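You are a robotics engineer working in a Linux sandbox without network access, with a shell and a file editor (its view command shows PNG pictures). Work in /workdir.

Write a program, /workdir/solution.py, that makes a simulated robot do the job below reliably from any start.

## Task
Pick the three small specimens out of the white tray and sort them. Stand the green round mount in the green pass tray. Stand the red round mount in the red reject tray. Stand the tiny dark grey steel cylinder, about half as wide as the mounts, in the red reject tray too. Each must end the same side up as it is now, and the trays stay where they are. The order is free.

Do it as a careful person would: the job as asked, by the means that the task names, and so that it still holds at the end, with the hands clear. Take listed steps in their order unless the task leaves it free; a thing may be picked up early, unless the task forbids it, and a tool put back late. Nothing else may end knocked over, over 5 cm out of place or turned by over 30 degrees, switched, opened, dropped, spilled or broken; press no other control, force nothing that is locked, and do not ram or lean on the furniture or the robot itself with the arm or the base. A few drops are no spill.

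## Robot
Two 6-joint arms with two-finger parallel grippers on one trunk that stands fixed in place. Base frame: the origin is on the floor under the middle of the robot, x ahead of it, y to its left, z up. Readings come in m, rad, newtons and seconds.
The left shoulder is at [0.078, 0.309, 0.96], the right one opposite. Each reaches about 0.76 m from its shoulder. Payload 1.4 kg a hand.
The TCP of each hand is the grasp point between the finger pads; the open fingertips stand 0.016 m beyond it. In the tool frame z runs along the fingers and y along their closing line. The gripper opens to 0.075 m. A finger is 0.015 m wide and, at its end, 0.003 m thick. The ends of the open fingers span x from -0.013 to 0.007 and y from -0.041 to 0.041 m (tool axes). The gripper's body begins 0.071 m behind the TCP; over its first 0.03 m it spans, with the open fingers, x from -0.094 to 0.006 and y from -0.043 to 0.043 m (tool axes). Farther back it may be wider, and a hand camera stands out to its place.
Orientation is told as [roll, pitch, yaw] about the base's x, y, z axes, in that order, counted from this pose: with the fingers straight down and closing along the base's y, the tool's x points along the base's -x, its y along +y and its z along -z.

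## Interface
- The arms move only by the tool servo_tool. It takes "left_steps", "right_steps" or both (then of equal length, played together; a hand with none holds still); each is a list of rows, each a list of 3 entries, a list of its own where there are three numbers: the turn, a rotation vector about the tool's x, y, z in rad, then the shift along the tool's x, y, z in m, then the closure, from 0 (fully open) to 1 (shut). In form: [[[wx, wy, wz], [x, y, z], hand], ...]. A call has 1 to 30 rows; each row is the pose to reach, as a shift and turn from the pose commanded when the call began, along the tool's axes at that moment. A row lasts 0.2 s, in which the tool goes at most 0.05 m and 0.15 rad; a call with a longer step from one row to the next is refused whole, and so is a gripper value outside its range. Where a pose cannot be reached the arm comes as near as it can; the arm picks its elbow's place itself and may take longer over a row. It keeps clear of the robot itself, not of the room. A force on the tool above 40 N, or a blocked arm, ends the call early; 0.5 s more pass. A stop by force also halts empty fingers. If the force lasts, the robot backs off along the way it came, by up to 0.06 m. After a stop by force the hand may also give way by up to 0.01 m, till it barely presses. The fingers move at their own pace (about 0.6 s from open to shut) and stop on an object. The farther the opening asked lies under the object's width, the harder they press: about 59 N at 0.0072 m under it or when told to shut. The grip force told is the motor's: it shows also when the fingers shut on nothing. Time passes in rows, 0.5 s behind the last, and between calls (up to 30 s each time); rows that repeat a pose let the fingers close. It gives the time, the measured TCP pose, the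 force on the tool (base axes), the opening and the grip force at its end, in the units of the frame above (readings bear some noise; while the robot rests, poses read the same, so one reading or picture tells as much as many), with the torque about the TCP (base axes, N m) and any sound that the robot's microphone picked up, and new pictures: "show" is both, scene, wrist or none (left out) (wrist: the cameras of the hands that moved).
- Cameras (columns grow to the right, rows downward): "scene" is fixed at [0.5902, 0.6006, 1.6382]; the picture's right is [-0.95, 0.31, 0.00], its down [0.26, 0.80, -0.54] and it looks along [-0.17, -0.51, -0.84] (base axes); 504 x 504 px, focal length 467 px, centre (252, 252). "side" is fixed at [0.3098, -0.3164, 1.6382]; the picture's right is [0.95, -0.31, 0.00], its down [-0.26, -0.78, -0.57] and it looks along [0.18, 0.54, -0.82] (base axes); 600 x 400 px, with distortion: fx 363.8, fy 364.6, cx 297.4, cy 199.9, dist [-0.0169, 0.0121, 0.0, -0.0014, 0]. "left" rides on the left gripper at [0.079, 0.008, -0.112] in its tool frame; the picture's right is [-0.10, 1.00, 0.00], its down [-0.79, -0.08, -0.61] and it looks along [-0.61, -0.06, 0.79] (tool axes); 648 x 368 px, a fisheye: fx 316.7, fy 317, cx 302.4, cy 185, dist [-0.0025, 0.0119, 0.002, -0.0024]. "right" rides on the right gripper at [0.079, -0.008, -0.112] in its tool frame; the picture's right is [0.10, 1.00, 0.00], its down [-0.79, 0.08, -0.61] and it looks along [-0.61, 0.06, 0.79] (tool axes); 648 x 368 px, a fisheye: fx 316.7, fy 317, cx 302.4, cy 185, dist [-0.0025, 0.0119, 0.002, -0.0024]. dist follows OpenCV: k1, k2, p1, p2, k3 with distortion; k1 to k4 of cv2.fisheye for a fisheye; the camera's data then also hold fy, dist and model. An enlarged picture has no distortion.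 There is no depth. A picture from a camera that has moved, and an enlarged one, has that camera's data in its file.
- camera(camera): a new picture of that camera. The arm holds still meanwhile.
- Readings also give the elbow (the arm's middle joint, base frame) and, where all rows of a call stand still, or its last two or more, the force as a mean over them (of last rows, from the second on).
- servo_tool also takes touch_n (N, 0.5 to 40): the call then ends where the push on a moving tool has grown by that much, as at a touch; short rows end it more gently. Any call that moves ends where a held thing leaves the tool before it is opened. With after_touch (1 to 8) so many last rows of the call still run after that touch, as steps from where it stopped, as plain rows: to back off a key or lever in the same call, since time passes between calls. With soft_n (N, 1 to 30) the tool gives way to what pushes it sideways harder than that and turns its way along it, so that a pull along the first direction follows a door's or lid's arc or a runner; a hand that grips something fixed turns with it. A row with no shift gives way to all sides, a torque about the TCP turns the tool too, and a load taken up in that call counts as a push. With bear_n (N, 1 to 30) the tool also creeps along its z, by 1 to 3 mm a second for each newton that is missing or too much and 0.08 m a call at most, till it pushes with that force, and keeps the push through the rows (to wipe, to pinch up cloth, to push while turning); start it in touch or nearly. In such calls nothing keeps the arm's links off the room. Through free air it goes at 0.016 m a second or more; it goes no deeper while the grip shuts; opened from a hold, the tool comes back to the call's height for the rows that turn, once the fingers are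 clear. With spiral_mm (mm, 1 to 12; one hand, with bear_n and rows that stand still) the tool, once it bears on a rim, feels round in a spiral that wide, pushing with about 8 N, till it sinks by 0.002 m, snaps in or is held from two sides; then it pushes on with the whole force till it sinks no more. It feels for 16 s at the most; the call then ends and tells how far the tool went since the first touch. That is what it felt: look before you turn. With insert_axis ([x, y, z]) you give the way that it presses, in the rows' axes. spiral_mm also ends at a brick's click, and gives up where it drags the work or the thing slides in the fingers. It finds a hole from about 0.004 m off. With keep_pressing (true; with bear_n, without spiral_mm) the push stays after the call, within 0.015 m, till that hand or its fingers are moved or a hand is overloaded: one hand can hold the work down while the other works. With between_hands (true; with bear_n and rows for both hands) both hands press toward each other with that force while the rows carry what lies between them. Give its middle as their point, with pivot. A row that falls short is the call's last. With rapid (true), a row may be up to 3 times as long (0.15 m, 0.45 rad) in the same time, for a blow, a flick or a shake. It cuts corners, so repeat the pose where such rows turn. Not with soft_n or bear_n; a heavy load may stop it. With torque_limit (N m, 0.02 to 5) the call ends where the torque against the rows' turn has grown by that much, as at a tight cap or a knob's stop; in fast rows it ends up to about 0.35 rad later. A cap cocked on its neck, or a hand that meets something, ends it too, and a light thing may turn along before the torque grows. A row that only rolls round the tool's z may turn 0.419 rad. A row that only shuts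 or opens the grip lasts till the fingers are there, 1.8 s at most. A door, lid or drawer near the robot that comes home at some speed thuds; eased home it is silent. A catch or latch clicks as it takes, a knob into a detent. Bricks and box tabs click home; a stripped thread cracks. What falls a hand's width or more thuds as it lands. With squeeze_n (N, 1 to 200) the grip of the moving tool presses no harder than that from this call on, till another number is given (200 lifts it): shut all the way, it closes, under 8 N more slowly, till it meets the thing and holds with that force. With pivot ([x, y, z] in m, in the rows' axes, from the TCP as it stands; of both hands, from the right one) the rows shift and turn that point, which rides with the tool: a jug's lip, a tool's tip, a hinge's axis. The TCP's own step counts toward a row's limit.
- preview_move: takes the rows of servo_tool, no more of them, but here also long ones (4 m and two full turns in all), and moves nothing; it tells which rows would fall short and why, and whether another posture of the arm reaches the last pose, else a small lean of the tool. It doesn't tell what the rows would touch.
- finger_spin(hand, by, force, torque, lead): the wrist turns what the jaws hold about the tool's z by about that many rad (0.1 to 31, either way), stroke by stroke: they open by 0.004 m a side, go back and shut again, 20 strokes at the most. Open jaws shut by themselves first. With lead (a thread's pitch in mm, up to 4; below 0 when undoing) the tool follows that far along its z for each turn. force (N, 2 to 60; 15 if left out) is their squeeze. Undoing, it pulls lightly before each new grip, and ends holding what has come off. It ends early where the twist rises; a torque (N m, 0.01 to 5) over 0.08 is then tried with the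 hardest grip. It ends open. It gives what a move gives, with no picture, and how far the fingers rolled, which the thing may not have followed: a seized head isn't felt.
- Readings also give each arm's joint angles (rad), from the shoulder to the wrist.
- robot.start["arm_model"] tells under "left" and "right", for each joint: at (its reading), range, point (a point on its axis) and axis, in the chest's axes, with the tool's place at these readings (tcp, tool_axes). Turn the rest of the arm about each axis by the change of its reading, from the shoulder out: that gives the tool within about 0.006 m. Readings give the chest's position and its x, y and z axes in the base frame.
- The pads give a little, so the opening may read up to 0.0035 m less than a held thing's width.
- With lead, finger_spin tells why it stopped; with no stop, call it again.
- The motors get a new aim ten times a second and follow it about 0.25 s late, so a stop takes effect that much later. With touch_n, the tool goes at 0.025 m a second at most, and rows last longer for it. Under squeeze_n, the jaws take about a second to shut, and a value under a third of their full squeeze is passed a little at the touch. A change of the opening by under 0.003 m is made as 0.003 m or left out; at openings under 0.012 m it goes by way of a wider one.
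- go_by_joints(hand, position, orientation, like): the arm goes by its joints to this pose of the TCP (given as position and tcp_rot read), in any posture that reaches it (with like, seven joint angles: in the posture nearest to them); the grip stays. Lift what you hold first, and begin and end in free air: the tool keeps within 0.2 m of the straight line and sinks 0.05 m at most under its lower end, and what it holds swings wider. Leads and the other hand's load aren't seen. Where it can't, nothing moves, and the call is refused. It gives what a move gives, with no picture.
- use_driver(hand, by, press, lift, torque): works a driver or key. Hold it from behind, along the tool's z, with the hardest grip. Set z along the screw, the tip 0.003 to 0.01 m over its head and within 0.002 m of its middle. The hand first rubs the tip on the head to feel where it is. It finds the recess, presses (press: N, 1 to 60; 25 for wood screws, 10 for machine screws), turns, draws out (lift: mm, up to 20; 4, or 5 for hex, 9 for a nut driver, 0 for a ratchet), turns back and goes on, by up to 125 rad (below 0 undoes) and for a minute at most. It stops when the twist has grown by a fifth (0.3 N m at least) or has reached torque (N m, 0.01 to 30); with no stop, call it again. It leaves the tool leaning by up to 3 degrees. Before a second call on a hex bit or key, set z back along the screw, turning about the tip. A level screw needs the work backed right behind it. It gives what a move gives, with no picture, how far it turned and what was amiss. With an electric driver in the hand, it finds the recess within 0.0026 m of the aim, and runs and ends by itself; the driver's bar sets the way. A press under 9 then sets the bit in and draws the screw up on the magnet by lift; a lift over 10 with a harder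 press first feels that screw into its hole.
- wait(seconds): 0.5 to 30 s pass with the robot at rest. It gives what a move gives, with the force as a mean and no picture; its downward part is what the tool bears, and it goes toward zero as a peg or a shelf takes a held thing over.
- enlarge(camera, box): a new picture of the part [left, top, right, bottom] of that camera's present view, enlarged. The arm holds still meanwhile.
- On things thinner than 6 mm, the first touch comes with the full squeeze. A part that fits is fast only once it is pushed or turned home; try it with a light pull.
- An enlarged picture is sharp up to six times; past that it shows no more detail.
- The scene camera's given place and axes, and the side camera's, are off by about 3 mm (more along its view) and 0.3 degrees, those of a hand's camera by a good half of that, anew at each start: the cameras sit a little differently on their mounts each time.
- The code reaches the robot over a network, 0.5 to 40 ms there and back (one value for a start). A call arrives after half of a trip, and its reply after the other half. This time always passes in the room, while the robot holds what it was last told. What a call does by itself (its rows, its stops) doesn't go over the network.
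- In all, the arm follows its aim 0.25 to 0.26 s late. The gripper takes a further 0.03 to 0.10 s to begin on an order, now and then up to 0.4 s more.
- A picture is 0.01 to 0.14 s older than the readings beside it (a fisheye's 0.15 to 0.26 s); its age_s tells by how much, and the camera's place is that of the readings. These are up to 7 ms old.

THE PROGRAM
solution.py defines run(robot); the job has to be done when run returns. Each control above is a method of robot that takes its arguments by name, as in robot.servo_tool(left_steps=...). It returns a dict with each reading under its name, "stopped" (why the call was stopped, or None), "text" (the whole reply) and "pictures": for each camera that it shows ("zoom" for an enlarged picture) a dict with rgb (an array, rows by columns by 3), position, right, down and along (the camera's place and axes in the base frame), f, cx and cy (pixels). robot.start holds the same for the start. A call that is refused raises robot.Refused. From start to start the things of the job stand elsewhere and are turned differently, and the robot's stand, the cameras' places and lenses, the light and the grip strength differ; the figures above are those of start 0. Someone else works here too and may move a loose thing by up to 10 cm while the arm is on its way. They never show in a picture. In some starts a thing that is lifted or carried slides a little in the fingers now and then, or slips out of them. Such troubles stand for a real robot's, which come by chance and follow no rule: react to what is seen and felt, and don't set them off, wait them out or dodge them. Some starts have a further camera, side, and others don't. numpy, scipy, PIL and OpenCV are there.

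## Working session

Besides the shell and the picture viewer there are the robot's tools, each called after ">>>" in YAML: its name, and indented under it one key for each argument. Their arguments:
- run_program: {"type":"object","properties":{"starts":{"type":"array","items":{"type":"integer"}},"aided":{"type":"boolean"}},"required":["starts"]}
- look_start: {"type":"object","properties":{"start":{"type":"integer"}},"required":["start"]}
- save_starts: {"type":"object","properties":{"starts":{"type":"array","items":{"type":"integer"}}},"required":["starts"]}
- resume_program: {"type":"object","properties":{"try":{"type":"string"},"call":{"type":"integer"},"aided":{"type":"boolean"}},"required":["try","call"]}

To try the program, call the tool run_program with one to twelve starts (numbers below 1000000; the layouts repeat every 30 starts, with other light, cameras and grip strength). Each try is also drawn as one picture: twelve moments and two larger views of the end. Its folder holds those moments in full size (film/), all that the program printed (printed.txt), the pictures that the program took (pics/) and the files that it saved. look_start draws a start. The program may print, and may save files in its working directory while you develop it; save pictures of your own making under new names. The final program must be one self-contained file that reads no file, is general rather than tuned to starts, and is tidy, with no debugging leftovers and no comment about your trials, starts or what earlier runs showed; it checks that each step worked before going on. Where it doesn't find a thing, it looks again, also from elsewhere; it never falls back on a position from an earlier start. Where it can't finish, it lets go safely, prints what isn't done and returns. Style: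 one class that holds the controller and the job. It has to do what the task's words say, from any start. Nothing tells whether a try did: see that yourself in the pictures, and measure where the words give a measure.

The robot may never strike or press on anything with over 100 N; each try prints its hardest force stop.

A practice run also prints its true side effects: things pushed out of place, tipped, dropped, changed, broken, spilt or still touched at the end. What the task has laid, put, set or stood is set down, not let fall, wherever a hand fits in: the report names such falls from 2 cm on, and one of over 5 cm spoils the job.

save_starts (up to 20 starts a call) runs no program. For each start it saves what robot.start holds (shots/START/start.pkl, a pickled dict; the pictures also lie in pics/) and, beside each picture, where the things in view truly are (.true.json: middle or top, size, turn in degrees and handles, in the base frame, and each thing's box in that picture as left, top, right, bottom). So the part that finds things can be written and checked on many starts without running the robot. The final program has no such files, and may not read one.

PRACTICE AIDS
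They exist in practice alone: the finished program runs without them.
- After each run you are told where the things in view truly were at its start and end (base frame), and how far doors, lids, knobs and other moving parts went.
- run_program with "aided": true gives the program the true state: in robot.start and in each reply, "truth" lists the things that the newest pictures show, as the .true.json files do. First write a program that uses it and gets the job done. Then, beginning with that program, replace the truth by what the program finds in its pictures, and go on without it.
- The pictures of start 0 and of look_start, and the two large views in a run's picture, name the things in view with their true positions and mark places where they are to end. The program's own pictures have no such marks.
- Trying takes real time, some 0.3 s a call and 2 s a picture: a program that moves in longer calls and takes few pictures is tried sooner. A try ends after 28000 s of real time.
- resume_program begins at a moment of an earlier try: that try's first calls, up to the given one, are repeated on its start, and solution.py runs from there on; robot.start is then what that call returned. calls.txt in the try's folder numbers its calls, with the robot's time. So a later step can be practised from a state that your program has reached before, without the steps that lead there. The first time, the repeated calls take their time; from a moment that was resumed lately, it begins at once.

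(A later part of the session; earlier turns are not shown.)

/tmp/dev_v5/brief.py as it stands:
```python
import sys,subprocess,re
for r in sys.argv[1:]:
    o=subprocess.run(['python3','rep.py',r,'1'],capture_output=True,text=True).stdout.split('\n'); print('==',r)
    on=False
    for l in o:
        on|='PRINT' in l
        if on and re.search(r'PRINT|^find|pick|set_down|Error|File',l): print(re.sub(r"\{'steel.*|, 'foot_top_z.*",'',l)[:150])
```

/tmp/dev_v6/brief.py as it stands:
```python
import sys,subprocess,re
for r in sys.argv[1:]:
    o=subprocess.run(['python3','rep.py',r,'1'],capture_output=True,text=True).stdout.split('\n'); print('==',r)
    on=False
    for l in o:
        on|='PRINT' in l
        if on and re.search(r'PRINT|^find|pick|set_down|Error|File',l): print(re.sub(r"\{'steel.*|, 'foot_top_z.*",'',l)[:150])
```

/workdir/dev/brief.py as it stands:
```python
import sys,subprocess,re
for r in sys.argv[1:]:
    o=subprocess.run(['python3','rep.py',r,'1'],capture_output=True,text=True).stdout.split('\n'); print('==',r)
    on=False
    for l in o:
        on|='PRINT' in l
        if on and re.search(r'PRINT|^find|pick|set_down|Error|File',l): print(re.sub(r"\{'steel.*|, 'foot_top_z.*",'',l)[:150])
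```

>>> run_program:
  starts: [70,71,73,74,75,76]
  aided: true

```text
start 70: the program ran to its end; ended at 182 s after 138 calls; force stops 0; side effects: none; picture: runs/023_start70/film.png
truly, at the start (base frame, m): etched resin mount middle [0.423, 0.112, 0.814], turned -61.0 degrees; green pass tray middle [0.448, -0.453, 0.811], turned -122.0 degrees; polished resin mount middle [0.477, 0.06, 0.814], turned -101.0 degrees; red reject tray middle [0.435, -0.131, 0.811], turned -163.0 degrees; bolt section middle [0.43, 0.01, 0.809], turned 180.0 degrees; spectrometer power switch middle [0.515, -0.07, 0.885], turned to 0.0 degrees (shut 0.0, open 70.0); spectrometer setting sample middle [0.47, 0.38, 0.807], turned -100.0 degrees; white mount tray middle [0.45, 0.06, 0.807], turned -90.0 degrees; micro tester start button middle [0.603, -0.43, 0.865], slid to -0.0 (shut 0.0, open 0.003); spectrometer spark button middle [0.523, 0.15, 0.89], slid to -0.0 (shut 0.0, open 0.003); third hardness bench drawer middle [0.54, -0.36, 0.665], slid to 0.0 (shut 0.0, open 0.38); micro tester power switch middle [0.595, -0.52, 0.858], turned to 0.0 degrees (shut 0.0, open 70.0)
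truly, at the end (base frame, m): etched resin mount middle [0.449, -0.456, 0.814], turned -123.0 degrees; green pass tray middle [0.448, -0.453, 0.811], turned -122.0 degrees; polished resin mount middle [0.457, -0.119, 0.814], turned -43.0 degrees; red reject tray middle [0.435, -0.132, 0.811], turned -163.0 degrees; bolt section middle [0.408, -0.139, 0.809], turned -180.0 degrees; spectrometer setting sample middle [0.47, 0.38, 0.807], turned -100.0 degrees; steel test disc middle [0.443, -0.638, 0.811], turned -93.0 degrees; steel test disc middle [0.497, -0.638, 0.811], turned -106.0 degrees; steel test disc middle [0.443, -0.7, 0.811], turned -109.0 degrees; micro tester start button middle [0.603, -0.43, 0.865], slid to -0.0 (shut 0.0, open 0.003); micro tester power switch middle [0.595, -0.52, 0.858], turned to 0.0 degrees (shut 0.0, open 70.0); blue disc tray middle [0.47, -0.7, 0.807], turned -90.0 degrees; steel test disc middle [0.497, -0.7, 0.811], turned -110.0 degrees; steel test disc middle [0.443, -0.762, 0.811], turned -90.0 degrees; spectrometer spark button middle [0.523, 0.15, 0.89], slid to -0.0 (shut 0.0, open 0.003); steel test disc middle [0.497, -0.762, 0.811], turned -97.0 degrees
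truly, parts that move: spectrometer power switch turns from 0 (shut) to 70 (open) degrees: 0 at the start, 0 to 0 on the way, 0 at the end; micro tester start button slides from 0 (shut) to 3 (open) mm: -0 at the start, -0 to -0 on the way, -0 at the end; spectrometer spark button slides from 0 (shut) to 3 (open) mm: -0 at the start, -0 to -0 on the way, -0 at the end; third hardness bench drawer slides from 0 (shut) to 380 (open) mm: 0 at the start, 0 to 0 on the way, 0 at the end; micro tester power switch turns from 0 (shut) to 70 (open) degrees: 0 at the start, 0 to 0 on the way, 0 at the end; second hardness bench drawer slides from 0 (shut) to 380 (open) mm: 0 at the start, 0 to 0 on the way, 0 at the end
Trouble: the red mount has left the fingers.

start 71: the program ran to its end; ended at 197 s after 150 calls; force stops 0; side effects: none; picture: runs/023_start71/film.png
truly, at the start (base frame, m): etched resin mount middle [0.423, 0.075, 0.814], turned -61.0 degrees; green pass tray middle [0.428, -0.37, 0.811], turned 92.0 degrees; polished resin mount middle [0.477, 0.023, 0.814], turned -101.0 degrees; red reject tray middle [0.429, -0.189, 0.811], turned 15.0 degrees; bolt section middle [0.43, -0.027, 0.809], turned 180.0 degrees; spectrometer setting sample middle [0.47, 0.343, 0.807], turned -100.0 degrees; spectrometer power switch middle [0.515, -0.12, 0.885], turned to 0.0 degrees (shut 0.0, open 70.0); white mount tray middle [0.45, 0.023, 0.807], turned -90.0 degrees; spectrometer spark button middle [0.523, 0.1, 0.89], slid to -0.0 (shut 0.0, open 0.003); microscope picture button middle [0.603, 0.68, 0.865], slid to -0.0 (shut 0.0, open 0.003); second hardness bench drawer middle [0.54, 0.21, 0.665], slid to 0.0 (shut 0.0,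 open 0.38)
truly, at the end (base frame, m): etched resin mount middle [0.435, -0.375, 0.814], turned -123.0 degrees; green pass tray middle [0.428, -0.37, 0.811], turned 92.0 degrees; polished resin mount middle [0.411, -0.199, 0.814], turned -102.0 degrees; red reject tray middle [0.43, -0.188, 0.811], turned 15.0 degrees; bolt section middle [0.461, -0.178, 0.809], turned 102.0 degrees; spectrometer setting sample middle [0.47, 0.343, 0.807], turned -100.0 degrees; steel test disc middle [0.443, -0.688, 0.811], turned -93.0 degrees; micro tester start button middle [0.603, -0.48, 0.865], slid to -0.0 (shut 0.0, open 0.003); micro tester power switch middle [0.595, -0.57, 0.858], turned to 0.0 degrees (shut 0.0, open 70.0); steel test disc middle [0.497, -0.688, 0.811], turned -106.0 degrees; steel test disc middle [0.443, -0.75, 0.811], turned -109.0 degrees; blue disc tray middle [0.47, -0.75, 0.807], turned -90.0 degrees; steel test disc middle [0.497, -0.75, 0.811], turned -110.0 degrees; third hardness bench drawer middle [0.54, -0.41, 0.665], slid to 0.0 (shut 0.0, open 0.38); microscope picture button middle [0.603, 0.68, 0.865], slid to -0.0 (shut 0.0, open 0.003); spectrometer power switch middle [0.515, -0.12, 0.885], turned to 0.0 degrees (shut 0.0, open 70.0)
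truly, parts that move: spectrometer power switch turns from 0 (shut) to 70 (open) degrees: 0 at the start, 0 to 0 on the way, 0 at the end; spectrometer spark button slides from 0 (shut) to 3 (open) mm: -0 at the start, -0 to -0 on the way, -0 at the end; microscope picture button slides from 0 (shut) to 3 (open) mm: -0 at the start, -0 to -0 on the way, -0 at the end; second hardness bench drawer slides from 0 (shut) to 380 (open) mm: 0 at the start, 0 to 0 on the way, 0 at the end; micro tester start button slides from 0 (shut) to 3 (open) mm: -0 at the start, -0 to -0 on the way, -0 at the end; micro tester power switch turns from 0 (shut) to 70 (open) degrees: 0 at the start, 0 to 0 on the way, 0 at the end; third hardness bench drawer slides from 0 (shut) to 380 (open) mm: 0 at the start, 0 to 0 on the way, 0 at the end
Trouble: the steel cylinder has left the fingers.

start 73: the program ran to its end; ended at 197 s after 118 calls; force stops 0; side effects: none; picture: runs/023_start73/film.png
truly, at the start (base frame, m): etched resin mount middle [0.423, 0.372, 0.814], turned -61.0 degrees; green pass tray middle [0.429, -0.055, 0.811], turned 84.0 degrees; polished resin mount middle [0.477, 0.32, 0.814], turned -101.0 degrees; red reject tray middle [0.446, 0.111, 0.811], turned 6.0 degrees; bolt section middle [0.43, 0.27, 0.809], turned 180.0 degrees; spectrometer power switch middle [0.515, -0.07, 0.885], turned to 0.0 degrees (shut 0.0, open 70.0); spectrometer spark button middle [0.523, 0.15, 0.89], slid to -0.0 (shut 0.0, open 0.003); spectrometer setting sample middle [0.47, 0.64, 0.807], turned -100.0 degrees; white mount tray middle [0.45, 0.32, 0.807], turned -90.0 degrees
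truly, at the end (base frame, m): etched resin mount middle [0.432, -0.062, 0.814], turned -12.0 degrees; green pass tray middle [0.429, -0.055, 0.811], turned 84.0 degrees; polished resin mount middle [0.426, 0.108, 0.814], turned -102.0 degrees; red reject tray middle [0.446, 0.111, 0.811], turned 6.0 degrees; bolt section middle [0.445, 0.246, 0.809], turned 180.0 degrees; white mount tray middle [0.45, 0.32, 0.807], turned -90.0 degrees; steel test disc middle [0.443, -0.638, 0.811], turned -93.0 degrees; spectrometer setting sample middle [0.47, 0.64, 0.807], turned -100.0 degrees; steel test disc middle [0.497, -0.638, 0.811], turned -106.0 degrees; steel test disc middle [0.443, -0.7, 0.811], turned -109.0 degrees; micro tester start button middle [0.603, -0.43, 0.865], slid to -0.0 (shut 0.0, open 0.003); micro tester power switch middle [0.595, -0.52, 0.858], turned to 0.0 degrees (shut 0.0, open 70.0); blue disc tray middle [0.47, -0.7, 0.807], turned -90.0 degrees; steel test disc middle [0.497, -0.7, 0.811], turned -110.0 degrees; steel test disc middle [0.443, -0.762, 0.811], turned -90.0 degrees; spectrometer spark button middle [0.523, 0.15, 0.89], slid to -0.0 (shut 0.0, open 0.003)
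truly, parts that move: spectrometer power switch turns from 0 (shut) to 70 (open) degrees: 0 at the start, 0 to 0 on the way, 0 at the end; spectrometer spark button slides from 0 (shut) to 3 (open) mm: -0 at the start, -0 to -0 on the way, -0 at the end; microscope picture button slides from 0 (shut) to 3 (open) mm: -0 at the start, -0 to -0 on the way, -0 at the end; micro tester start button slides from 0 (shut) to 3 (open) mm: -0 at the start, -0 to -0 on the way, -0 at the end; micro tester power switch turns from 0 (shut) to 70 (open) degrees: 0 at the start, 0 to 0 on the way, 0 at the end; third hardness bench drawer slides from 0 (shut) to 380 (open) mm: 0 at the start, 0 to 0 on the way, 0 at the end; second hardness bench drawer slides from 0 (shut) to 380 (open) mm: 0 at the start, 0 to 0 on the way, 0 at the end
Trouble: the steel cylinder is not where it was.
Trouble: the steel cylinder has left the fingers.
Trouble: no hand can bring the steel cylinder to its tray.
Trouble: no hand can bring the steel cylinder to its tray.
Trouble: no hand can bring the steel cylinder to its tray.
Trouble: no hand can bring the steel cylinder to its tray.
Not done: the steel cylinder is not seen standing in the red tray with its top side up.

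start 74: the program ran to its end; ended at 193 s after 145 calls; force stops 0; side effects: none; picture: runs/023_start74/film.png
truly, at the start (base frame, m): etched resin mount middle [0.423, 0.118, 0.814], turned -61.0 degrees; green pass tray middle [0.452, -0.342, 0.811], turned -15.0 degrees; polished resin mount middle [0.477, 0.066, 0.814], turned -101.0 degrees; red reject tray middle [0.431, -0.141, 0.811], turned 100.0 degrees; bolt section middle [0.43, 0.016, 0.809], turned 180.0 degrees; white mount tray middle [0.45, 0.066, 0.807], turned -90.0 degrees; spectrometer spark button middle [0.523, 0.1, 0.89], slid to -0.0 (shut 0.0, open 0.003); spectrometer power switch middle [0.515, -0.12, 0.885], turned to 0.0 degrees (shut 0.0, open 70.0); spectrometer setting sample middle [0.47, 0.386, 0.807], turned -100.0 degrees; second hardness bench drawer middle [0.54, 0.21, 0.665], slid to 0.0 (shut 0.0, open 0.38)
truly, at the end (base frame, m): etched resin mount middle [0.46, -0.344, 0.814], turned -121.0 degrees; green pass tray middle [0.452, -0.342, 0.811], turned -15.0 degrees; polished resin mount middle [0.435, -0.171, 0.814], turned -175.0 degrees; red reject tray middle [0.431, -0.141, 0.811], turned 100.0 degrees; bolt section middle [0.424, -0.12, 0.809], turned -180.0 degrees; spectrometer setting sample middle [0.47, 0.386, 0.807], turned -100.0 degrees; steel test disc middle [0.443, -0.688, 0.811], turned -93.0 degrees; micro tester start button middle [0.603, -0.48, 0.865], slid to -0.0 (shut 0.0, open 0.003); micro tester power switch middle [0.595, -0.57, 0.858], turned to 0.0 degrees (shut 0.0, open 70.0); steel test disc middle [0.497, -0.688, 0.811], turned -106.0 degrees; steel test disc middle [0.443, -0.75, 0.811], turned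 -109.0 degrees; blue disc tray middle [0.47, -0.75, 0.807], turned -90.0 degrees; steel test disc middle [0.497, -0.75, 0.811], turned -110.0 degrees; third hardness bench drawer middle [0.54, -0.41, 0.665], slid to 0.0 (shut 0.0, open 0.38); microscope picture button middle [0.603, 0.68, 0.865], slid to -0.0 (shut 0.0, open 0.003); spectrometer power switch middle [0.515, -0.12, 0.885], turned to 0.0 degrees (shut 0.0, open 70.0)
truly, parts that move: spectrometer spark button slides from 0 (shut) to 3 (open) mm: -0 at the start, -0 to -0 on the way, -0 at the end; spectrometer power switch turns from 0 (shut) to 70 (open) degrees: 0 at the start, 0 to 0 on the way, 0 at the end; second hardness bench drawer slides from 0 (shut) to 380 (open) mm: 0 at the start, 0 to 0 on the way, 0 at the end; microscope picture button slides from 0 (shut) to 3 (open) mm: -0 at the start, -0 to -0 on the way, -0 at the end; micro tester start button slides from 0 (shut) to 3 (open) mm: -0 at the start, -0 to -0 on the way, -0 at the end; micro tester power switch turns from 0 (shut) to 70 (open) degrees: 0 at the start, 0 to 0 on the way, 0 at the end; third hardness bench drawer slides from 0 (shut) to 380 (open) mm: 0 at the start, 0 to 0 on the way, 0 at the end; diamond plunger slides from 0 (shut) to 35 (open) mm: 0 at the start, 0 to 0 on the way, 0 at the end
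Trouble: the red mount has left the fingers.

start 75: the program ran to its end; ended at 382 s after 232 calls; force stops 0; side effects: none; picture: runs/023_start75/film.png
truly, at the start (base frame, m): etched resin mount middle [0.473, 0.399, 0.814], turned -61.0 degrees; green pass tray middle [0.49, -0.089, 0.811], turned -93.0 degrees; polished resin mount middle [0.527, 0.347, 0.814], turned -101.0 degrees; red reject tray middle [0.507, 0.086, 0.811], turned 106.0 degrees; bolt section middle [0.48, 0.297, 0.809], turned 180.0 degrees; spectrometer power switch middle [0.565, -0.07, 0.885], turned to 0.0 degrees (shut 0.0, open 70.0); spectrometer spark button middle [0.573, 0.15, 0.89], slid to -0.0 (shut 0.0, open 0.003); spectrometer setting sample middle [0.52, 0.667, 0.807], turned -100.0 degrees; white mount tray middle [0.5, 0.347, 0.807], turned -90.0 degrees
truly, at the end (base frame, m): etched resin mount middle [0.479, -0.093, 0.814], turned -32.0 degrees; green pass tray middle [0.49, -0.089, 0.811], turned -93.0 degrees; polished resin mount middle [0.497, 0.103, 0.814], turned -102.0 degrees; red reject tray middle [0.507, 0.086, 0.811], turned 106.0 degrees; bolt section middle [0.517, 0.056, 0.809], turned -125.0 degrees; white mount tray middle [0.51, 0.355, 0.807], turned -97.0 degrees; steel test disc middle [0.493, -0.638, 0.811], turned -93.0 degrees; spectrometer setting sample middle [0.52, 0.667, 0.807], turned -100.0 degrees; steel test disc middle [0.547, -0.638, 0.811], turned -106.0 degrees; steel test disc middle [0.493, -0.7, 0.811], turned -109.0 degrees; blue disc tray middle [0.52, -0.7, 0.807], turned -90.0 degrees; micro tester power switch middle [0.645, -0.52, 0.858], turned to 0.0 degrees (shut 0.0, open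 70.0); micro tester start button middle [0.653, -0.43, 0.865], slid to -0.0 (shut 0.0, open 0.003); steel test disc middle [0.547, -0.7, 0.811], turned -110.0 degrees; steel test disc middle [0.493, -0.762, 0.811], turned -90.0 degrees; spectrometer spark button middle [0.573, 0.15, 0.89], slid to -0.0 (shut 0.0, open 0.003)
truly, parts that move: spectrometer power switch turns from 0 (shut) to 70 (open) degrees: 0 at the start, 0 to 0 on the way, 0 at the end; spectrometer spark button slides from 0 (shut) to 3 (open) mm: -0 at the start, -0 to -0 on the way, -0 at the end; micro tester start button slides from 0 (shut) to 3 (open) mm: -0 at the start, -0 to -0 on the way, -0 at the end; micro tester power switch turns from 0 (shut) to 70 (open) degrees: 0 at the start, 0 to 0 on the way, 0 at the end; second hardness bench drawer slides from 0 (shut) to 380 (open) mm: 0 at the start, 0 to 0 on the way, 0 at the end; microscope picture button slides from 0 (shut) to 3 (open) mm: -0 at the start, -0 to -0 on the way, -0 at the end; microscope focus dial turns from 0 (shut) to 240 (open) degrees: 0 at the start, 0 to 0 on the way, 0 at the end; third hardness bench drawer slides from 0 (shut) to 380 (open) mm: 0 at the start, 0 to 0 on the way, 0 at the end
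Trouble: the steel cylinder has left the fingers.
Trouble: the fingers missed the steel cylinder.
Trouble: the fingers met something beside the steel cylinder.
Trouble: the fingers missed the steel cylinder.

start 76: the program ran to its end; ended at 368 s after 270 calls; force stops 0; side effects: none; picture: runs/023_start76/film.png
truly, at the start (base frame, m): etched resin mount middle [0.423, 0.387, 0.814], turned -61.0 degrees; green pass tray middle [0.445, -0.131, 0.811], turned -37.0 degrees; polished resin mount middle [0.477, 0.335, 0.814], turned -101.0 degrees; red reject tray middle [0.432, 0.135, 0.811], turned -130.0 degrees; bolt section middle [0.43, 0.285, 0.809], turned 180.0 degrees; white mount tray middle [0.45, 0.335, 0.807], turned -90.0 degrees; spectrometer power switch middle [0.515, -0.02, 0.885], turned to 0.0 degrees (shut 0.0, open 70.0); spectrometer spark button middle [0.523, 0.2, 0.89], slid to -0.0 (shut 0.0, open 0.003); spectrometer setting sample middle [0.47, 0.655, 0.807], turned -100.0 degrees; second hardness bench drawer middle [0.54, 0.31, 0.665], slid to 0.0 (shut 0.0, open 0.38)
truly, at the end (base frame, m): etched resin mount middle [0.445, -0.135, 0.814], turned -46.0 degrees; green pass tray middle [0.445, -0.131, 0.811], turned -37.0 degrees; polished resin mount middle [0.446, 0.15, 0.814], turned 71.0 degrees; red reject tray middle [0.432, 0.135, 0.811], turned -130.0 degrees; bolt section middle [0.425, 0.11, 0.809], turned 180.0 degrees; white mount tray middle [0.45, 0.335, 0.807], turned -90.0 degrees; steel test disc middle [0.443, -0.588, 0.811], turned -93.0 degrees; steel test disc middle [0.443, -0.65, 0.811], turned -109.0 degrees; steel test disc middle [0.497, -0.588, 0.811], turned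 -106.0 degrees; spectrometer setting sample middle [0.47, 0.655, 0.807], turned -100.0 degrees; blue disc tray middle [0.47, -0.65, 0.807], turned -90.0 degrees; steel test disc middle [0.497, -0.65, 0.811], turned -110.0 degrees; micro tester power switch middle [0.595, -0.47, 0.858], turned to 0.0 degrees (shut 0.0, open 70.0); steel test disc middle [0.443, -0.712, 0.811], turned -90.0 degrees; micro tester start button middle [0.603, -0.38, 0.865], slid to -0.0 (shut 0.0, open 0.003); spectrometer spark button middle [0.523, 0.2, 0.89], slid to -0.0 (shut 0.0, open 0.003)
truly, parts that move: spectrometer power switch turns from 0 (shut) to 70 (open) degrees: 0 at the start, 0 to 0 on the way, 0 at the end; spectrometer spark button slides from 0 (shut) to 3 (open) mm: -0 at the start, -0 to -0 on the way, -0 at the end; second hardness bench drawer slides from 0 (shut) to 380 (open) mm: 0 at the start, 0 to 0 on the way, 0 at the end; micro tester power switch turns from 0 (shut) to 70 (open) degrees: 0 at the start, 0 to 0 on the way, 0 at the end; micro tester start button slides from 0 (shut) to 3 (open) mm: -0 at the start, -0 to -0 on the way, -0 at the end; third hardness bench drawer slides from 0 (shut) to 380 (open) mm: 0 at the start, 0 to 0 on the way, 0 at the end
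Trouble: the red mount has left the fingers.
Trouble: the fingers missed the red mount.
```

```bash
cd /workdir/dev; cat t32.py; python3 brief.py 023_start73 023_start75 023_start76 | cut -c1-140
```

```text
# a specimen is moved to a random place in the white tray: is there a plan?
from common import *; from mk import *
import sys
rng=np.random.default_rng(int(sys.argv[1])); U=rng.uniform; n_=0
for k in range(150):
    s=int(rng.integers(20)); d,th=load(s); S=SpecimenSorter(SimpleNamespace(start=d))
    for n in TN: S.things[n]=true_thing(th,n)
    w=S.things['white tray']; S.lane_x,S.back_x=w.foot[0],solid(w)[:,0].max()
    for h in S.hands: h.parked=True; h.measured=True
    names=list(SPECIMENS); i=int(rng.integers(3)); name=names[i]; sp=S.things[name]
    for n in names[:i]: S.things[n].foot=min(S.places_in(S.things[SPECIMENS[n][2]],S.things[n]),key=lambda p:p[0])[1]
    while True:
        sp.foot=w.foot+[U(-.06,.06),U(-.085,.085),.004]; room=S.clearance(sp.foot[None],name)-sp.shape[0]/2
        if room>0.001 and outside(w,sp.foot)<0: break
    try: S.plan(name)
    except RuntimeError: print(s,name,((sp.foot-w.foot)[:2]*1000).round(),round(room*1000,1),w.foot[:2]); n_+=1
print('fails',n_)
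== 023_start73
PRINT Trouble: the steel cylinder is not where it was.
find (steel cylinder) -> None <steel cylinder [483.0, 267.9, 804.0] 0  0.95 M+1>{}
PRINT TRUTH {'centre': [0.483, 0.265, 0.809], 'yaw': 179.0, 'tilt': 0
[26] t35.0 pick (L,steel cylinder,<grip 40 -0 0.0025 0.024>)
PRINT DROP steel cylinder at [446.6, 234.8, 837.5]
PRINT Trouble: the steel cylinder has left the fingers.
[46] t63.5 pick (L,green mount,<grip 40 -45 0.0050 0.038>)
[59] t82.7 set_down (L,[429.1, -56.5, 804.0],<grip 40 -0 0.0050 0.044>)
set_down (L,[429.1, -56.5, 804.0],<grip 40 -0 0.0050 0.044>) -> True
[75] t103.6 pick (L,red mount,<grip 40 -0 0.0050 0.044>)
[89] t121.0 set_down (L,[429.5, 111.3, 804.0],<grip 40 -0 0.0050 0.044>)
set_down (L,[429.5, 111.3, 804.0],<grip 40 -0 0.0050 0.044>) -> True
find (steel cylinder) -> None <steel cylinder [448.6, 247.0, 804.0] 0  0.88 M+1>
PRINT TRUTH {'centre': [0.445, 0.246, 0.809], 'yaw': 180.0, 'tilt': 0
PRINT Trouble: no hand can bring the steel cylinder to its tray.
find (steel cylinder) -> None <steel cylinder [448.7, 247.0, 804.0] 0  0.85 M+1>
PRINT TRUTH {'centre': [0.445, 0.246, 0.809], 'yaw': 180.0, 'tilt': 0
PRINT Trouble: no hand can bring the steel cylinder to its tray.
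find (steel cylinder) -> None <steel cylinder [448.7, 247.0, 804.0] 0  0.85 M+1>
PRINT TRUTH {'centre': [0.445, 0.246, 0.809], 'yaw': 180.0, 'tilt': 0
PRINT Trouble: no hand can bring the steel cylinder to its tray.
find (steel cylinder) -> None <steel cylinder [448.7, 247.0, 804.0] 0  0.85 M+1>
PRINT TRUTH {'centre': [0.445, 0.246, 0.809], 'yaw': 180.0, 'tilt': 0
PRINT Trouble: no hand can bring the steel cylinder to its tray.
find (green mount) -> None <green mount [436.1, -61.4, 804.0] 0  0.75 M-1>
PRINT TRUTH {'centre': [0.432, -0.062, 0.814], 'yaw': -12.0, 'tilt': 0
find (red mount) -> None <red mount [426.6, 109.8, 804.0] 0  0.74 M+1>
PRINT TRUTH {'centre': [0.426, 0.108, 0.814], 'yaw': -102.0, 'tilt': 0
PRINT Not done: the steel cylinder is not seen standing in the red tray with its top side up.
== 023_start75
PRINT DROP steel cylinder at [477.5, 258.2, 837.5]
PRINT Trouble: the steel cylinder has left the fingers.
find (steel cylinder) -> None <steel cylinder [480.4, 274.0, 804.0] 0  0.74 M+1>
PRINT TRUTH {'centre': [0.48, 0.274, 0.809], 'yaw': 180.0, 'tilt': 0
[40] t67.0 pick (L,green mount,<grip 40 -45 0.0050 0.038>)
[54] t86.6 set_down (L,[478.1, -89.8, 804.0],<grip 40 -15 0.0050 0.044>)
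set_down (L,[478.1, -89.8, 804.0],<grip 40 -15 0.0050 0.044>) -> True
[72] t109.8 pick (L,red mount,<grip 40 -0 0.0050 0.044>)
[86] t127.4 set_down (L,[496.8, 107.8, 804.0],<grip 40 -0 0.0050 0.044>)
set_down (L,[496.8, 107.8, 804.0],<grip 40 -0 0.0050 0.044>) -> True
[105] t155.5 pick (L,steel cylinder,<grip 40 -0 0.0025 0.030>)
PRINT Trouble: the fingers missed the steel cylinder.
find (steel cylinder) -> None <steel cylinder [481.0, 276.0, 804.0] 0  0.76 M+1>
PRINT TRUTH {'centre': [0.481, 0.276, 0.809], 'yaw': -180.0, 'tilt': 0
[126] t200.3 pick (L,steel cylinder,<grip 40 -75 0.0045 0.030>)
PRINT Trouble: the fingers met something beside the steel cylinder.
[145] t227.1 pick (L,steel cylinder,<grip 46 -15 0.0025 0.030>)
PRINT Trouble: the fingers missed the steel cylinder.
find (steel cylinder) -> None <steel cylinder [458.2, 297.9, 804.0] 0  0.69 M+1>
PRINT TRUTH {'centre': [0.457, 0.297, 0.809], 'yaw': -140.0, 'tilt': 0
[183] t344.1 pick (L,steel cylinder,<grip 40 -0 0.0045 0.024>)
[194] t359.0 set_down (L,[515.5, 56.4, 804.0],<grip 40 15 0.0045 0.030>)
set_down (L,[515.5, 56.4, 804.0],<grip 40 15 0.0045 0.030>) -> True
find (green mount) -> None <green mount [479.5, -91.5, 804.0] 0  0.83 M-1>
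PRINT TRUTH {'centre': [0.479, -0.093, 0.814], 'yaw': -32.0, 'tilt': 0
find (red mount) -> None <red mount [497.9, 105.1, 804.0] 0  0.67 M+1>
PRINT TRUTH {'centre': [0.497, 0.103, 0.814], 'yaw': -102.0, 'tilt': 0
find (steel cylinder) -> None <steel cylinder [513.7, 59.9, 804.0] 0  0.93 M+1>
PRINT TRUTH {'centre': [0.517, 0.056, 0.809], 'yaw': -125.0, 'tilt': 0
== 023_start76
PRINT DROP red mount at [426.3, 246.7, 840.0]
PRINT Trouble: the red mount has left the fingers.
find (red mount) -> None <red mount [434.0, 311.4, 804.0] -90 TOP[-0. -1.  0.] 0.86 M+1>
PRINT TRUTH {'centre': [0.435, 0.322, 0.814], 'yaw': -2.0, 'tilt': 180
[105] t147.8 pick (L,red mount,<grip 46 -0 0.0075 0.034>)
PRINT Trouble: the fingers missed the red mount.
find (red mount) -> None <red mount [434.6, 323.1, 804.0] 0 TOP[-0. -0. -1.] 0.94 M+1>
PRINT TRUTH {'centre': [0.436, 0.324, 0.814], 'yaw': -2.0, 'tilt': 180
[126] t176.5 pick (L,red mount,<grip 46 -0 0.0050 0.044>)
[139] t190.0 set_down (L,[438.7, 336.1, 804.0],<grip 46 -105 0.0158 0.044 BACK>)
set_down (L,[438.7, 336.1, 804.0],<grip 46 -105 0.0158 0.044 BACK>) -> True
find (red mount) -> None <red mount [442.1, 323.1, 804.0] 75 TOP[0.26 0.97 0.  ] 0.93 M+1>
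PRINT TRUTH {'centre': [0.443, 0.325, 0.819], 'yaw': 165.0, 'tilt': 90
[161] t229.3 pick (L,red mount,<grip 40 -15 0.0075 0.034>)
[175] t248.2 set_down (L,[428.9, 335.8, 804.0],<grip 40 75 0.0075 0.034>)
set_down (L,[428.9, 335.8, 804.0],<grip 40 75 0.0075 0.034>) -> True
find (red mount) -> None <red mount [434.2, 331.4, 804.0] 165 TOP[-0.97  0.26  0.  ] 0.92 M-1>
PRINT TRUTH {'centre': [0.435, 0.335, 0.819], 'yaw': -105.0, 'tilt': 90
[195] t276.7 pick (L,red mount,<grip 46 -15 0.0075 0.044>)
[208] t290.9 set_down (L,[448.6, 335.2, 804.0],<grip 46 -120 0.0117 0.044 BACK>)
set_down (L,[448.6, 335.2, 804.0],<grip 46 -120 0.0117 0.044 BACK>) -> True
find (red mount) -> None <red mount [450.9, 329.7, 804.0] 0  0.93 M+1>
PRINT TRUTH {'centre': [0.452, 0.331, 0.814], 'yaw': 71.0, 'tilt': 0
[233] t332.3 pick (L,red mount,<grip 40 -0 0.0050 0.044>)
[246] t347.8 set_down (L,[442.2, 154.4, 804.0],<grip 40 -0 0.0050 0.044>)
set_down (L,[442.2, 154.4, 804.0],<grip 40 -0 0.0050 0.044>) -> True
find (steel cylinder) -> None <steel cylinder [425.3, 108.1, 804.0] 0  0.93 M+1>
PRINT TRUTH {'centre': [0.425, 0.11, 0.809], 'yaw': 180.0, 'tilt': 0
find (green mount) -> None <green mount [446.2, -136.9, 804.0] 0  0.84 M-1>
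PRINT TRUTH {'centre': [0.445, -0.135, 0.814], 'yaw': -46.0, 'tilt': 0
find (red mount) -> None <red mount [445.2, 148.2, 804.0] 0  0.88 M+1>
PRINT TRUTH {'centre': [0.446, 0.15, 0.814], 'yaw': 71.0, 'tilt': 0
```

```bash
cd /workdir/dev; ls; cat build.sh; wc -l p*.py; cat p1_head.py p2_geom.py
```

```text
a.png
b.png
brief.py
build.sh
chk.py
common.py
d1.py
d2.py
d3.py
d4.py
d5.py
d6.py
d7.py
explore_base.py
hooks.py
kin.py
l1.py
mk.py
p1_head.py
p2_geom.py
p3_vis.py
p4_ctl.py
pics.py
r1.py
rep.py
replay.py
scene0.png
scene1.png
scene2.png
scene3.png
show.py
t1.py
t10.py
t11.py
t12.py
t13.py
t14.py
t15.py
t16.py
t17.py
t18.py
t19.py
t2.py
t20.py
t21.py
t22.py
t23.py
t24.py
t25.py
t26.py
t27.py
t28.py
t29.py
t3.py
t30.py
t31.py
t32.py
t33.py
t4.py
t5.py
t6.py
t7.py
t8.py
t9.py
vis0.py
x_drop.py
x_height.py
x_scene.py
x_slip.py
#!/bin/bash
cd /workdir/dev
if [ "$1" = final ]; then cat p[0-9]_*.py > ../solution.py; else cat p[0-9]_*.py hooks.py $1 > ../solution.py; fi
python3 -m py_compile ../solution.py; rm -rf ../__pycache__
   82 p1_head.py
  163 p2_geom.py
  348 p3_vis.py
  816 p4_ctl.py
    9 pics.py
 1418 total
"""Sort three specimens from the white tray into the pass tray and the reject tray.

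The trays stand close in front of tall instruments, so the hands lean forward and keep their
bulk on the robot's side.  The fixed cameras give the overview.  The hand cameras measure how
each hand truly stands to a tray, and steer every grasp and every set-down.
"""
import itertools
from types import SimpleNamespace

import cv2
import numpy as np
from scipy.ndimage import map_coordinates
from scipy.spatial.transform import Rotation

# The workplace, in m.  A shape is length, width, height and corner radius.
BENCH_Z = 0.80
TRAY_FLOOR = 0.004
TRAY_WALL = 0.004
LABEL_LENGTH = 0.09
CHAMFER = 0.0012
WORK_AREA = ((0.28, -0.70), (0.72, 0.70))
TRAYS = {
    "white tray": ("white", (0.170, 0.120, 0.014, 0.008)),
    "red tray": ("red", (0.140, 0.110, 0.022, 0.008)),
    "green tray": ("green", (0.140, 0.110, 0.022, 0.008)),
}
SPECIMENS = {  # in the order of work, which leaves room to pass the green mount from arm to arm
    "steel cylinder": ("grey", (0.016, 0.016, 0.010, 0.008), "red tray"),
    "green mount": ("dark green", (0.030, 0.030, 0.020, 0.015), "green tray"),
    "red mount": ("red", (0.030, 0.030, 0.020, 0.015), "red tray"),
}

# The hand, in its tool frame.  The y of a finger counts outward from its pad.
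FULL_GAP = 0.075
NIP = np.array([0.006, 0.0, 0.016])  # the fingers' lowest corner when the hand leans
FINGERTIP = np.array([
    (0.0053, 0.0, -0.001), (0.006, 0.0, 0.0147), (0.0047, 0.0, 0.016), (-0.0058, 0.0, 0.016),
    (-0.021, 0.0, -0.001), (0.0053, 0.0058, -0.001), (0.006, 0.0026, 0.0147),
    (0.0047, 0.0026, 0.016), (-0.0058, 0.0026, 0.016), (-0.021, 0.0058, -0.001)])
FINGER = np.vstack([FINGERTIP, [(0.006, 0.0042, 0.007), (0.006, 0.012, -0.012), (0.006, 0.019, -0.025)],
                    np.linspace((-0.029, 0.008, -0.007), (-0.086, 0.02, -0.063), 8)])
BULK = np.array([(-0.094, 0.05, -0.065), (0.099, 0.03, -0.097), (0.099, 0.0, -0.097), (0.05, 0.05, -0.07)])
WRIST = np.array([-0.044, 0.0, -0.1665])
WRIST_MOTOR = (0.095, 0.033)  # length from the wrist, and radius
WRIST_LINK = 0.074
EASY_STRETCH = 0.470
MOST_STRETCH = 0.512
FULL_STRETCH = 0.532

# What the motors do not tell.  An arm's errors are an offset of each joint, and a shift of the whole arm.
GIVE = np.array([0, 0.025, 0.045, 0, 0, 0])  # rad for each m of lever under the arm's weight
FIRST_DOUBT = np.r_[np.radians([1, 1, 1, 4.5, 2.5, 4]), 0.008, 0.008, 0.004]
DRIFT = np.r_[np.radians([0.25] * 6), 0.003, 0.003, 0.002]  # from one look to the next
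SIGHT_DOUBT = np.array([0.003, 0.003, 0.0004, 0.003, 0.003, 0.02])  # of a hand's place and turn, as a tray tells them

# How the work is done.  Heights are those of the nip.
LEANS = np.radians([40, 46, 25])
BACK_LEAN = np.radians(-28)
HAND_YAWS = np.radians(sorted(range(-90, 91, 15), key=abs))
BACK_YAWS = np.radians([-150, -135, -120, -105, -90, 90, 105, 120, 135, 150])
TRAY_YAWS = np.radians(np.arange(0, 180, 7.5))
FINGER_ROOMS = (0.007, 0.004)
SQUEEZE_N = 30
PARKING = np.array([0.28, 0.45, 0.96])
LOOK_BACK = 0.095
LOOK_Z = BENCH_Z + 0.085
HOVER_Z = BENCH_Z + 0.044
LAST_LOOK = 0.004  # above a specimen's top
CARRY_Z = BENCH_Z + 0.035  # of a carried specimen's foot
FEEL_BEYOND = 0.02  # how far under its reckoned height the ground is felt for
MOST_SLIDE = 0.015  # of a specimen in the fingers
LEAST_SAG = 0.006  # of a moving hand under its command
RISING_LAG = 0.0035  # toward the shoulder
RELAY_COST = 0.15
TRIES = 6
MOST_STEPS = 50
LEAST_QUALITY = 0.56  # of a specimen's match with a picture
SURE_QUALITY = 0.73
LEAST_TRUST = 0.85  # of a tray's match

UP = np.array([0.0, 0.0, 1.0])
TOPS = [UP] + [np.array([np.cos(yaw), np.sin(yaw), 0.0]) for yaw in np.radians(np.arange(0, 180, 15))]


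# ---------------------------------------------------------------------------------- geometry

def turn(vector):
    """Rotation matrix of a rotation vector."""
    return cv2.Rodrigues(np.array(vector, float))[0]


def turn_vector(matrix):
    """Rotation vector of a rotation matrix."""
    return Rotation.from_matrix(matrix).as_rotvec()


def tool_axes(roll, pitch, yaw):
    """The tool's axes, as columns, for an orientation as the robot tells it."""
    return Rotation.from_euler("xyz", [roll, pitch, yaw]).as_matrix() @ np.diag([-1.0, 1.0, -1.0])


def footprint(shape, grow=0.0):
    """Points round a rounded rectangle that is grown by a margin."""
    length, width, _, radius = shape
    points = []
    for quarter, signs in enumerate([(1, 1), (-1, 1), (-1, -1), (1, -1)]):
        angles = (np.linspace(0, 1, 9) + quarter) * np.pi / 2
        centre = np.multiply(signs, [length / 2 - radius, width / 2 - radius])
        points.append(centre + (radius + grow) * np.c_[np.cos(angles), np.sin(angles)])
    return np.vstack(points)


def along(path, lengths, shares):
    """Points at the given shares of a path whose pieces have the given lengths."""
    run = np.r_[0, np.cumsum(lengths)]
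    return np.stack([np.interp(shares * run[-1], run, column) for column in path.T], axis=1)


def grid(area, step):
    """Points on the bench that cover an area, given by its two corners."""
    xs, ys = (np.arange(low, high + step / 2, step) for low, high in zip(*area))
    return np.stack(np.meshgrid(xs, ys, [BENCH_Z]), axis=-1).reshape(-1, 3)


def make_thing(name, z):
    """A tray or specimen that stands at a height; its place is still to be found."""
    colour, shape = (TRAYS.get(name) or SPECIMENS[name])[:2]
    return SimpleNamespace(name=name, colour=colour, shape=shape, foot=z * UP, yaw=0.0, top=UP)


def posed(specimen, top):
    """A specimen at rest, whose top side faces up, down or sideways, whichever is nearest to a direction."""
    shape = SPECIMENS[specimen.name][1]
    if abs(top[2]) > 0.7:
        return changed(specimen, top=np.sign(top[2]) * UP, yaw=0.0, shape=shape)
    yaw = np.arctan2(top[1], top[0])
    return changed(specimen, top=turn(yaw * UP)[:, 0], yaw=yaw, shape=(shape[2], shape[0], shape[0], CHAMFER))


def lies(specimen):
    """Whether a specimen rests on its round side."""
    return abs(specimen.top[2]) < 0.7


def stands_right(specimen):
    """Whether a specimen has the same side up as at the start."""
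    return specimen.top[2] > 0.7


def wrongness(top):
    """About how often a specimen has to be handled till its top side is up; a hand can raise the side it faces."""
    return 0.0 if top[2] > 0.7 else 2.5 if top[2] < -0.7 else 1.5 + 0.5 * top[0]


def middle(thing):
    """The centre of a thing."""
    return thing.foot + thing.shape[2] / 2 * UP


def just_above(specimen):
    """Where the nip is for the last look at a specimen."""
    return specimen.foot + (specimen.shape[2] + LAST_LOOK) * UP


def solid(thing):
    """Corner points of a thing's convex hull in the base frame, as far as they show; its edges are rounded."""
    shape = (TRAYS.get(thing.name) or SPECIMENS[thing.name])[1]
    half = shape[2] / 2
    if thing.name in TRAYS:
        layers = [(-half, 0.0035), (0.001 - half, 0.001), (0.0035 - half, 0),
                  (half - 0.0018, 0), (half - 0.0005, 0.0005), (half, 0.0018)]
    else:
        layers = [(half, CHAMFER), (half - CHAMFER, 0), (CHAMFER - half, 0)] + [(-half, CHAMFER)] * int(lies(thing))
    points = np.vstack([np.insert(footprint(shape, -inset), 2, z, axis=1) for z, inset in layers])
    return points @ (turn(np.cross(UP, thing.top) * np.pi / 2) @ turn(thing.yaw * UP)).T + middle(thing)


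def in_own_frame(thing, points):
    """Points as told from a thing's foot, along its length, width and height."""
    return (np.asarray(points) - thing.foot) @ turn(thing.yaw * UP)


def outside(thing, points):
    """Level distance of points from a thing's outline; below zero inside it."""
    length, width, _, radius = thing.shape
    excess = np.abs(in_own_frame(thing, points)[..., :2]) - [length / 2 - radius, width / 2 - radius]
    return np.linalg.norm(np.maximum(excess, 0), axis=-1) + np.minimum(excess.max(axis=-1), 0) - radius


def changed(record, **fields):
    """A copy of a record with some fields replaced."""
    return SimpleNamespace(**{**vars(record), **fields})


def both_sides(outline, gap=0.0):
    """Points of both sides of the hand in the tool frame, from those of one."""
    return [(outline + [0, gap / 2, 0]) * [1, side, 1] for side in (1, -1)]


def arm_frames(chain, angles):
    """TCP and tool axes at some joint angles, and their slopes: how each joint (a column) shifts and turns them."""
    rotation, shift = chain.chest_axes, chain.chest
    points, axes = [], []
    for point, axis, change in zip(chain.points, chain.axes, angles - chain.at):
        step = turn(axis * change)
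        shift = shift + rotation @ (point - step @ point)
        rotation = rotation @ step
        points.append(rotation @ point + shift)
        axes.append(rotation @ axis)
    tcp = rotation @ chain.tcp + shift
    return tcp, rotation @ chain.tool, np.c_[np.cross(axes, tcp - points), axes].T


def arm_give(chain, angles):
    """How far each joint gives under the arm's weight, unseen by its motor."""
    return -GIVE * arm_frames(chain, angles)[2][2]


def true_chain(hand):
    """An arm's chain of joints with the errors that are known."""
    return changed(hand.chain, at=hand.chain.at - hand.errors[:6], chest=hand.chain.chest + hand.errors[6:])


def arm_posture(chain, nip, axes):
    """Joint angles that bring the hand to a pose, or None."""
    angles = chain.at.copy()
    weights = np.repeat([1.0, 0.2], 3)
    for _ in range(30):
        tcp, tool, slopes = arm_frames(chain, angles)
        error = weights * np.r_[nip - axes @ NIP - tcp, turn_vector(axes @ tool.T)]
        if np.linalg.norm(error) < 3e-4:
            return angles
        slopes *= weights[:, None]
        step = np.linalg.solve(slopes.T @ slopes + 1e-4 * np.eye(len(angles)), slopes.T @ error)
        step *= min(1.0, 0.4 / np.abs(step).max())
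        angles = np.clip(angles + step, *chain.limits.T)
    return None


def arm_stretch(shoulder, position, axes):
    """Distance from the shoulder to the forearm's end when the tool has a pose."""
    wrist = position + axes @ WRIST - shoulder
    across = np.array([-wrist[1], wrist[0], 0]) / np.hypot(*wrist[:2])
    back = across * (across @ axes[:, 2]) - axes[:, 2]
    return np.linalg.norm(wrist + WRIST_LINK * back / np.linalg.norm(back))
```

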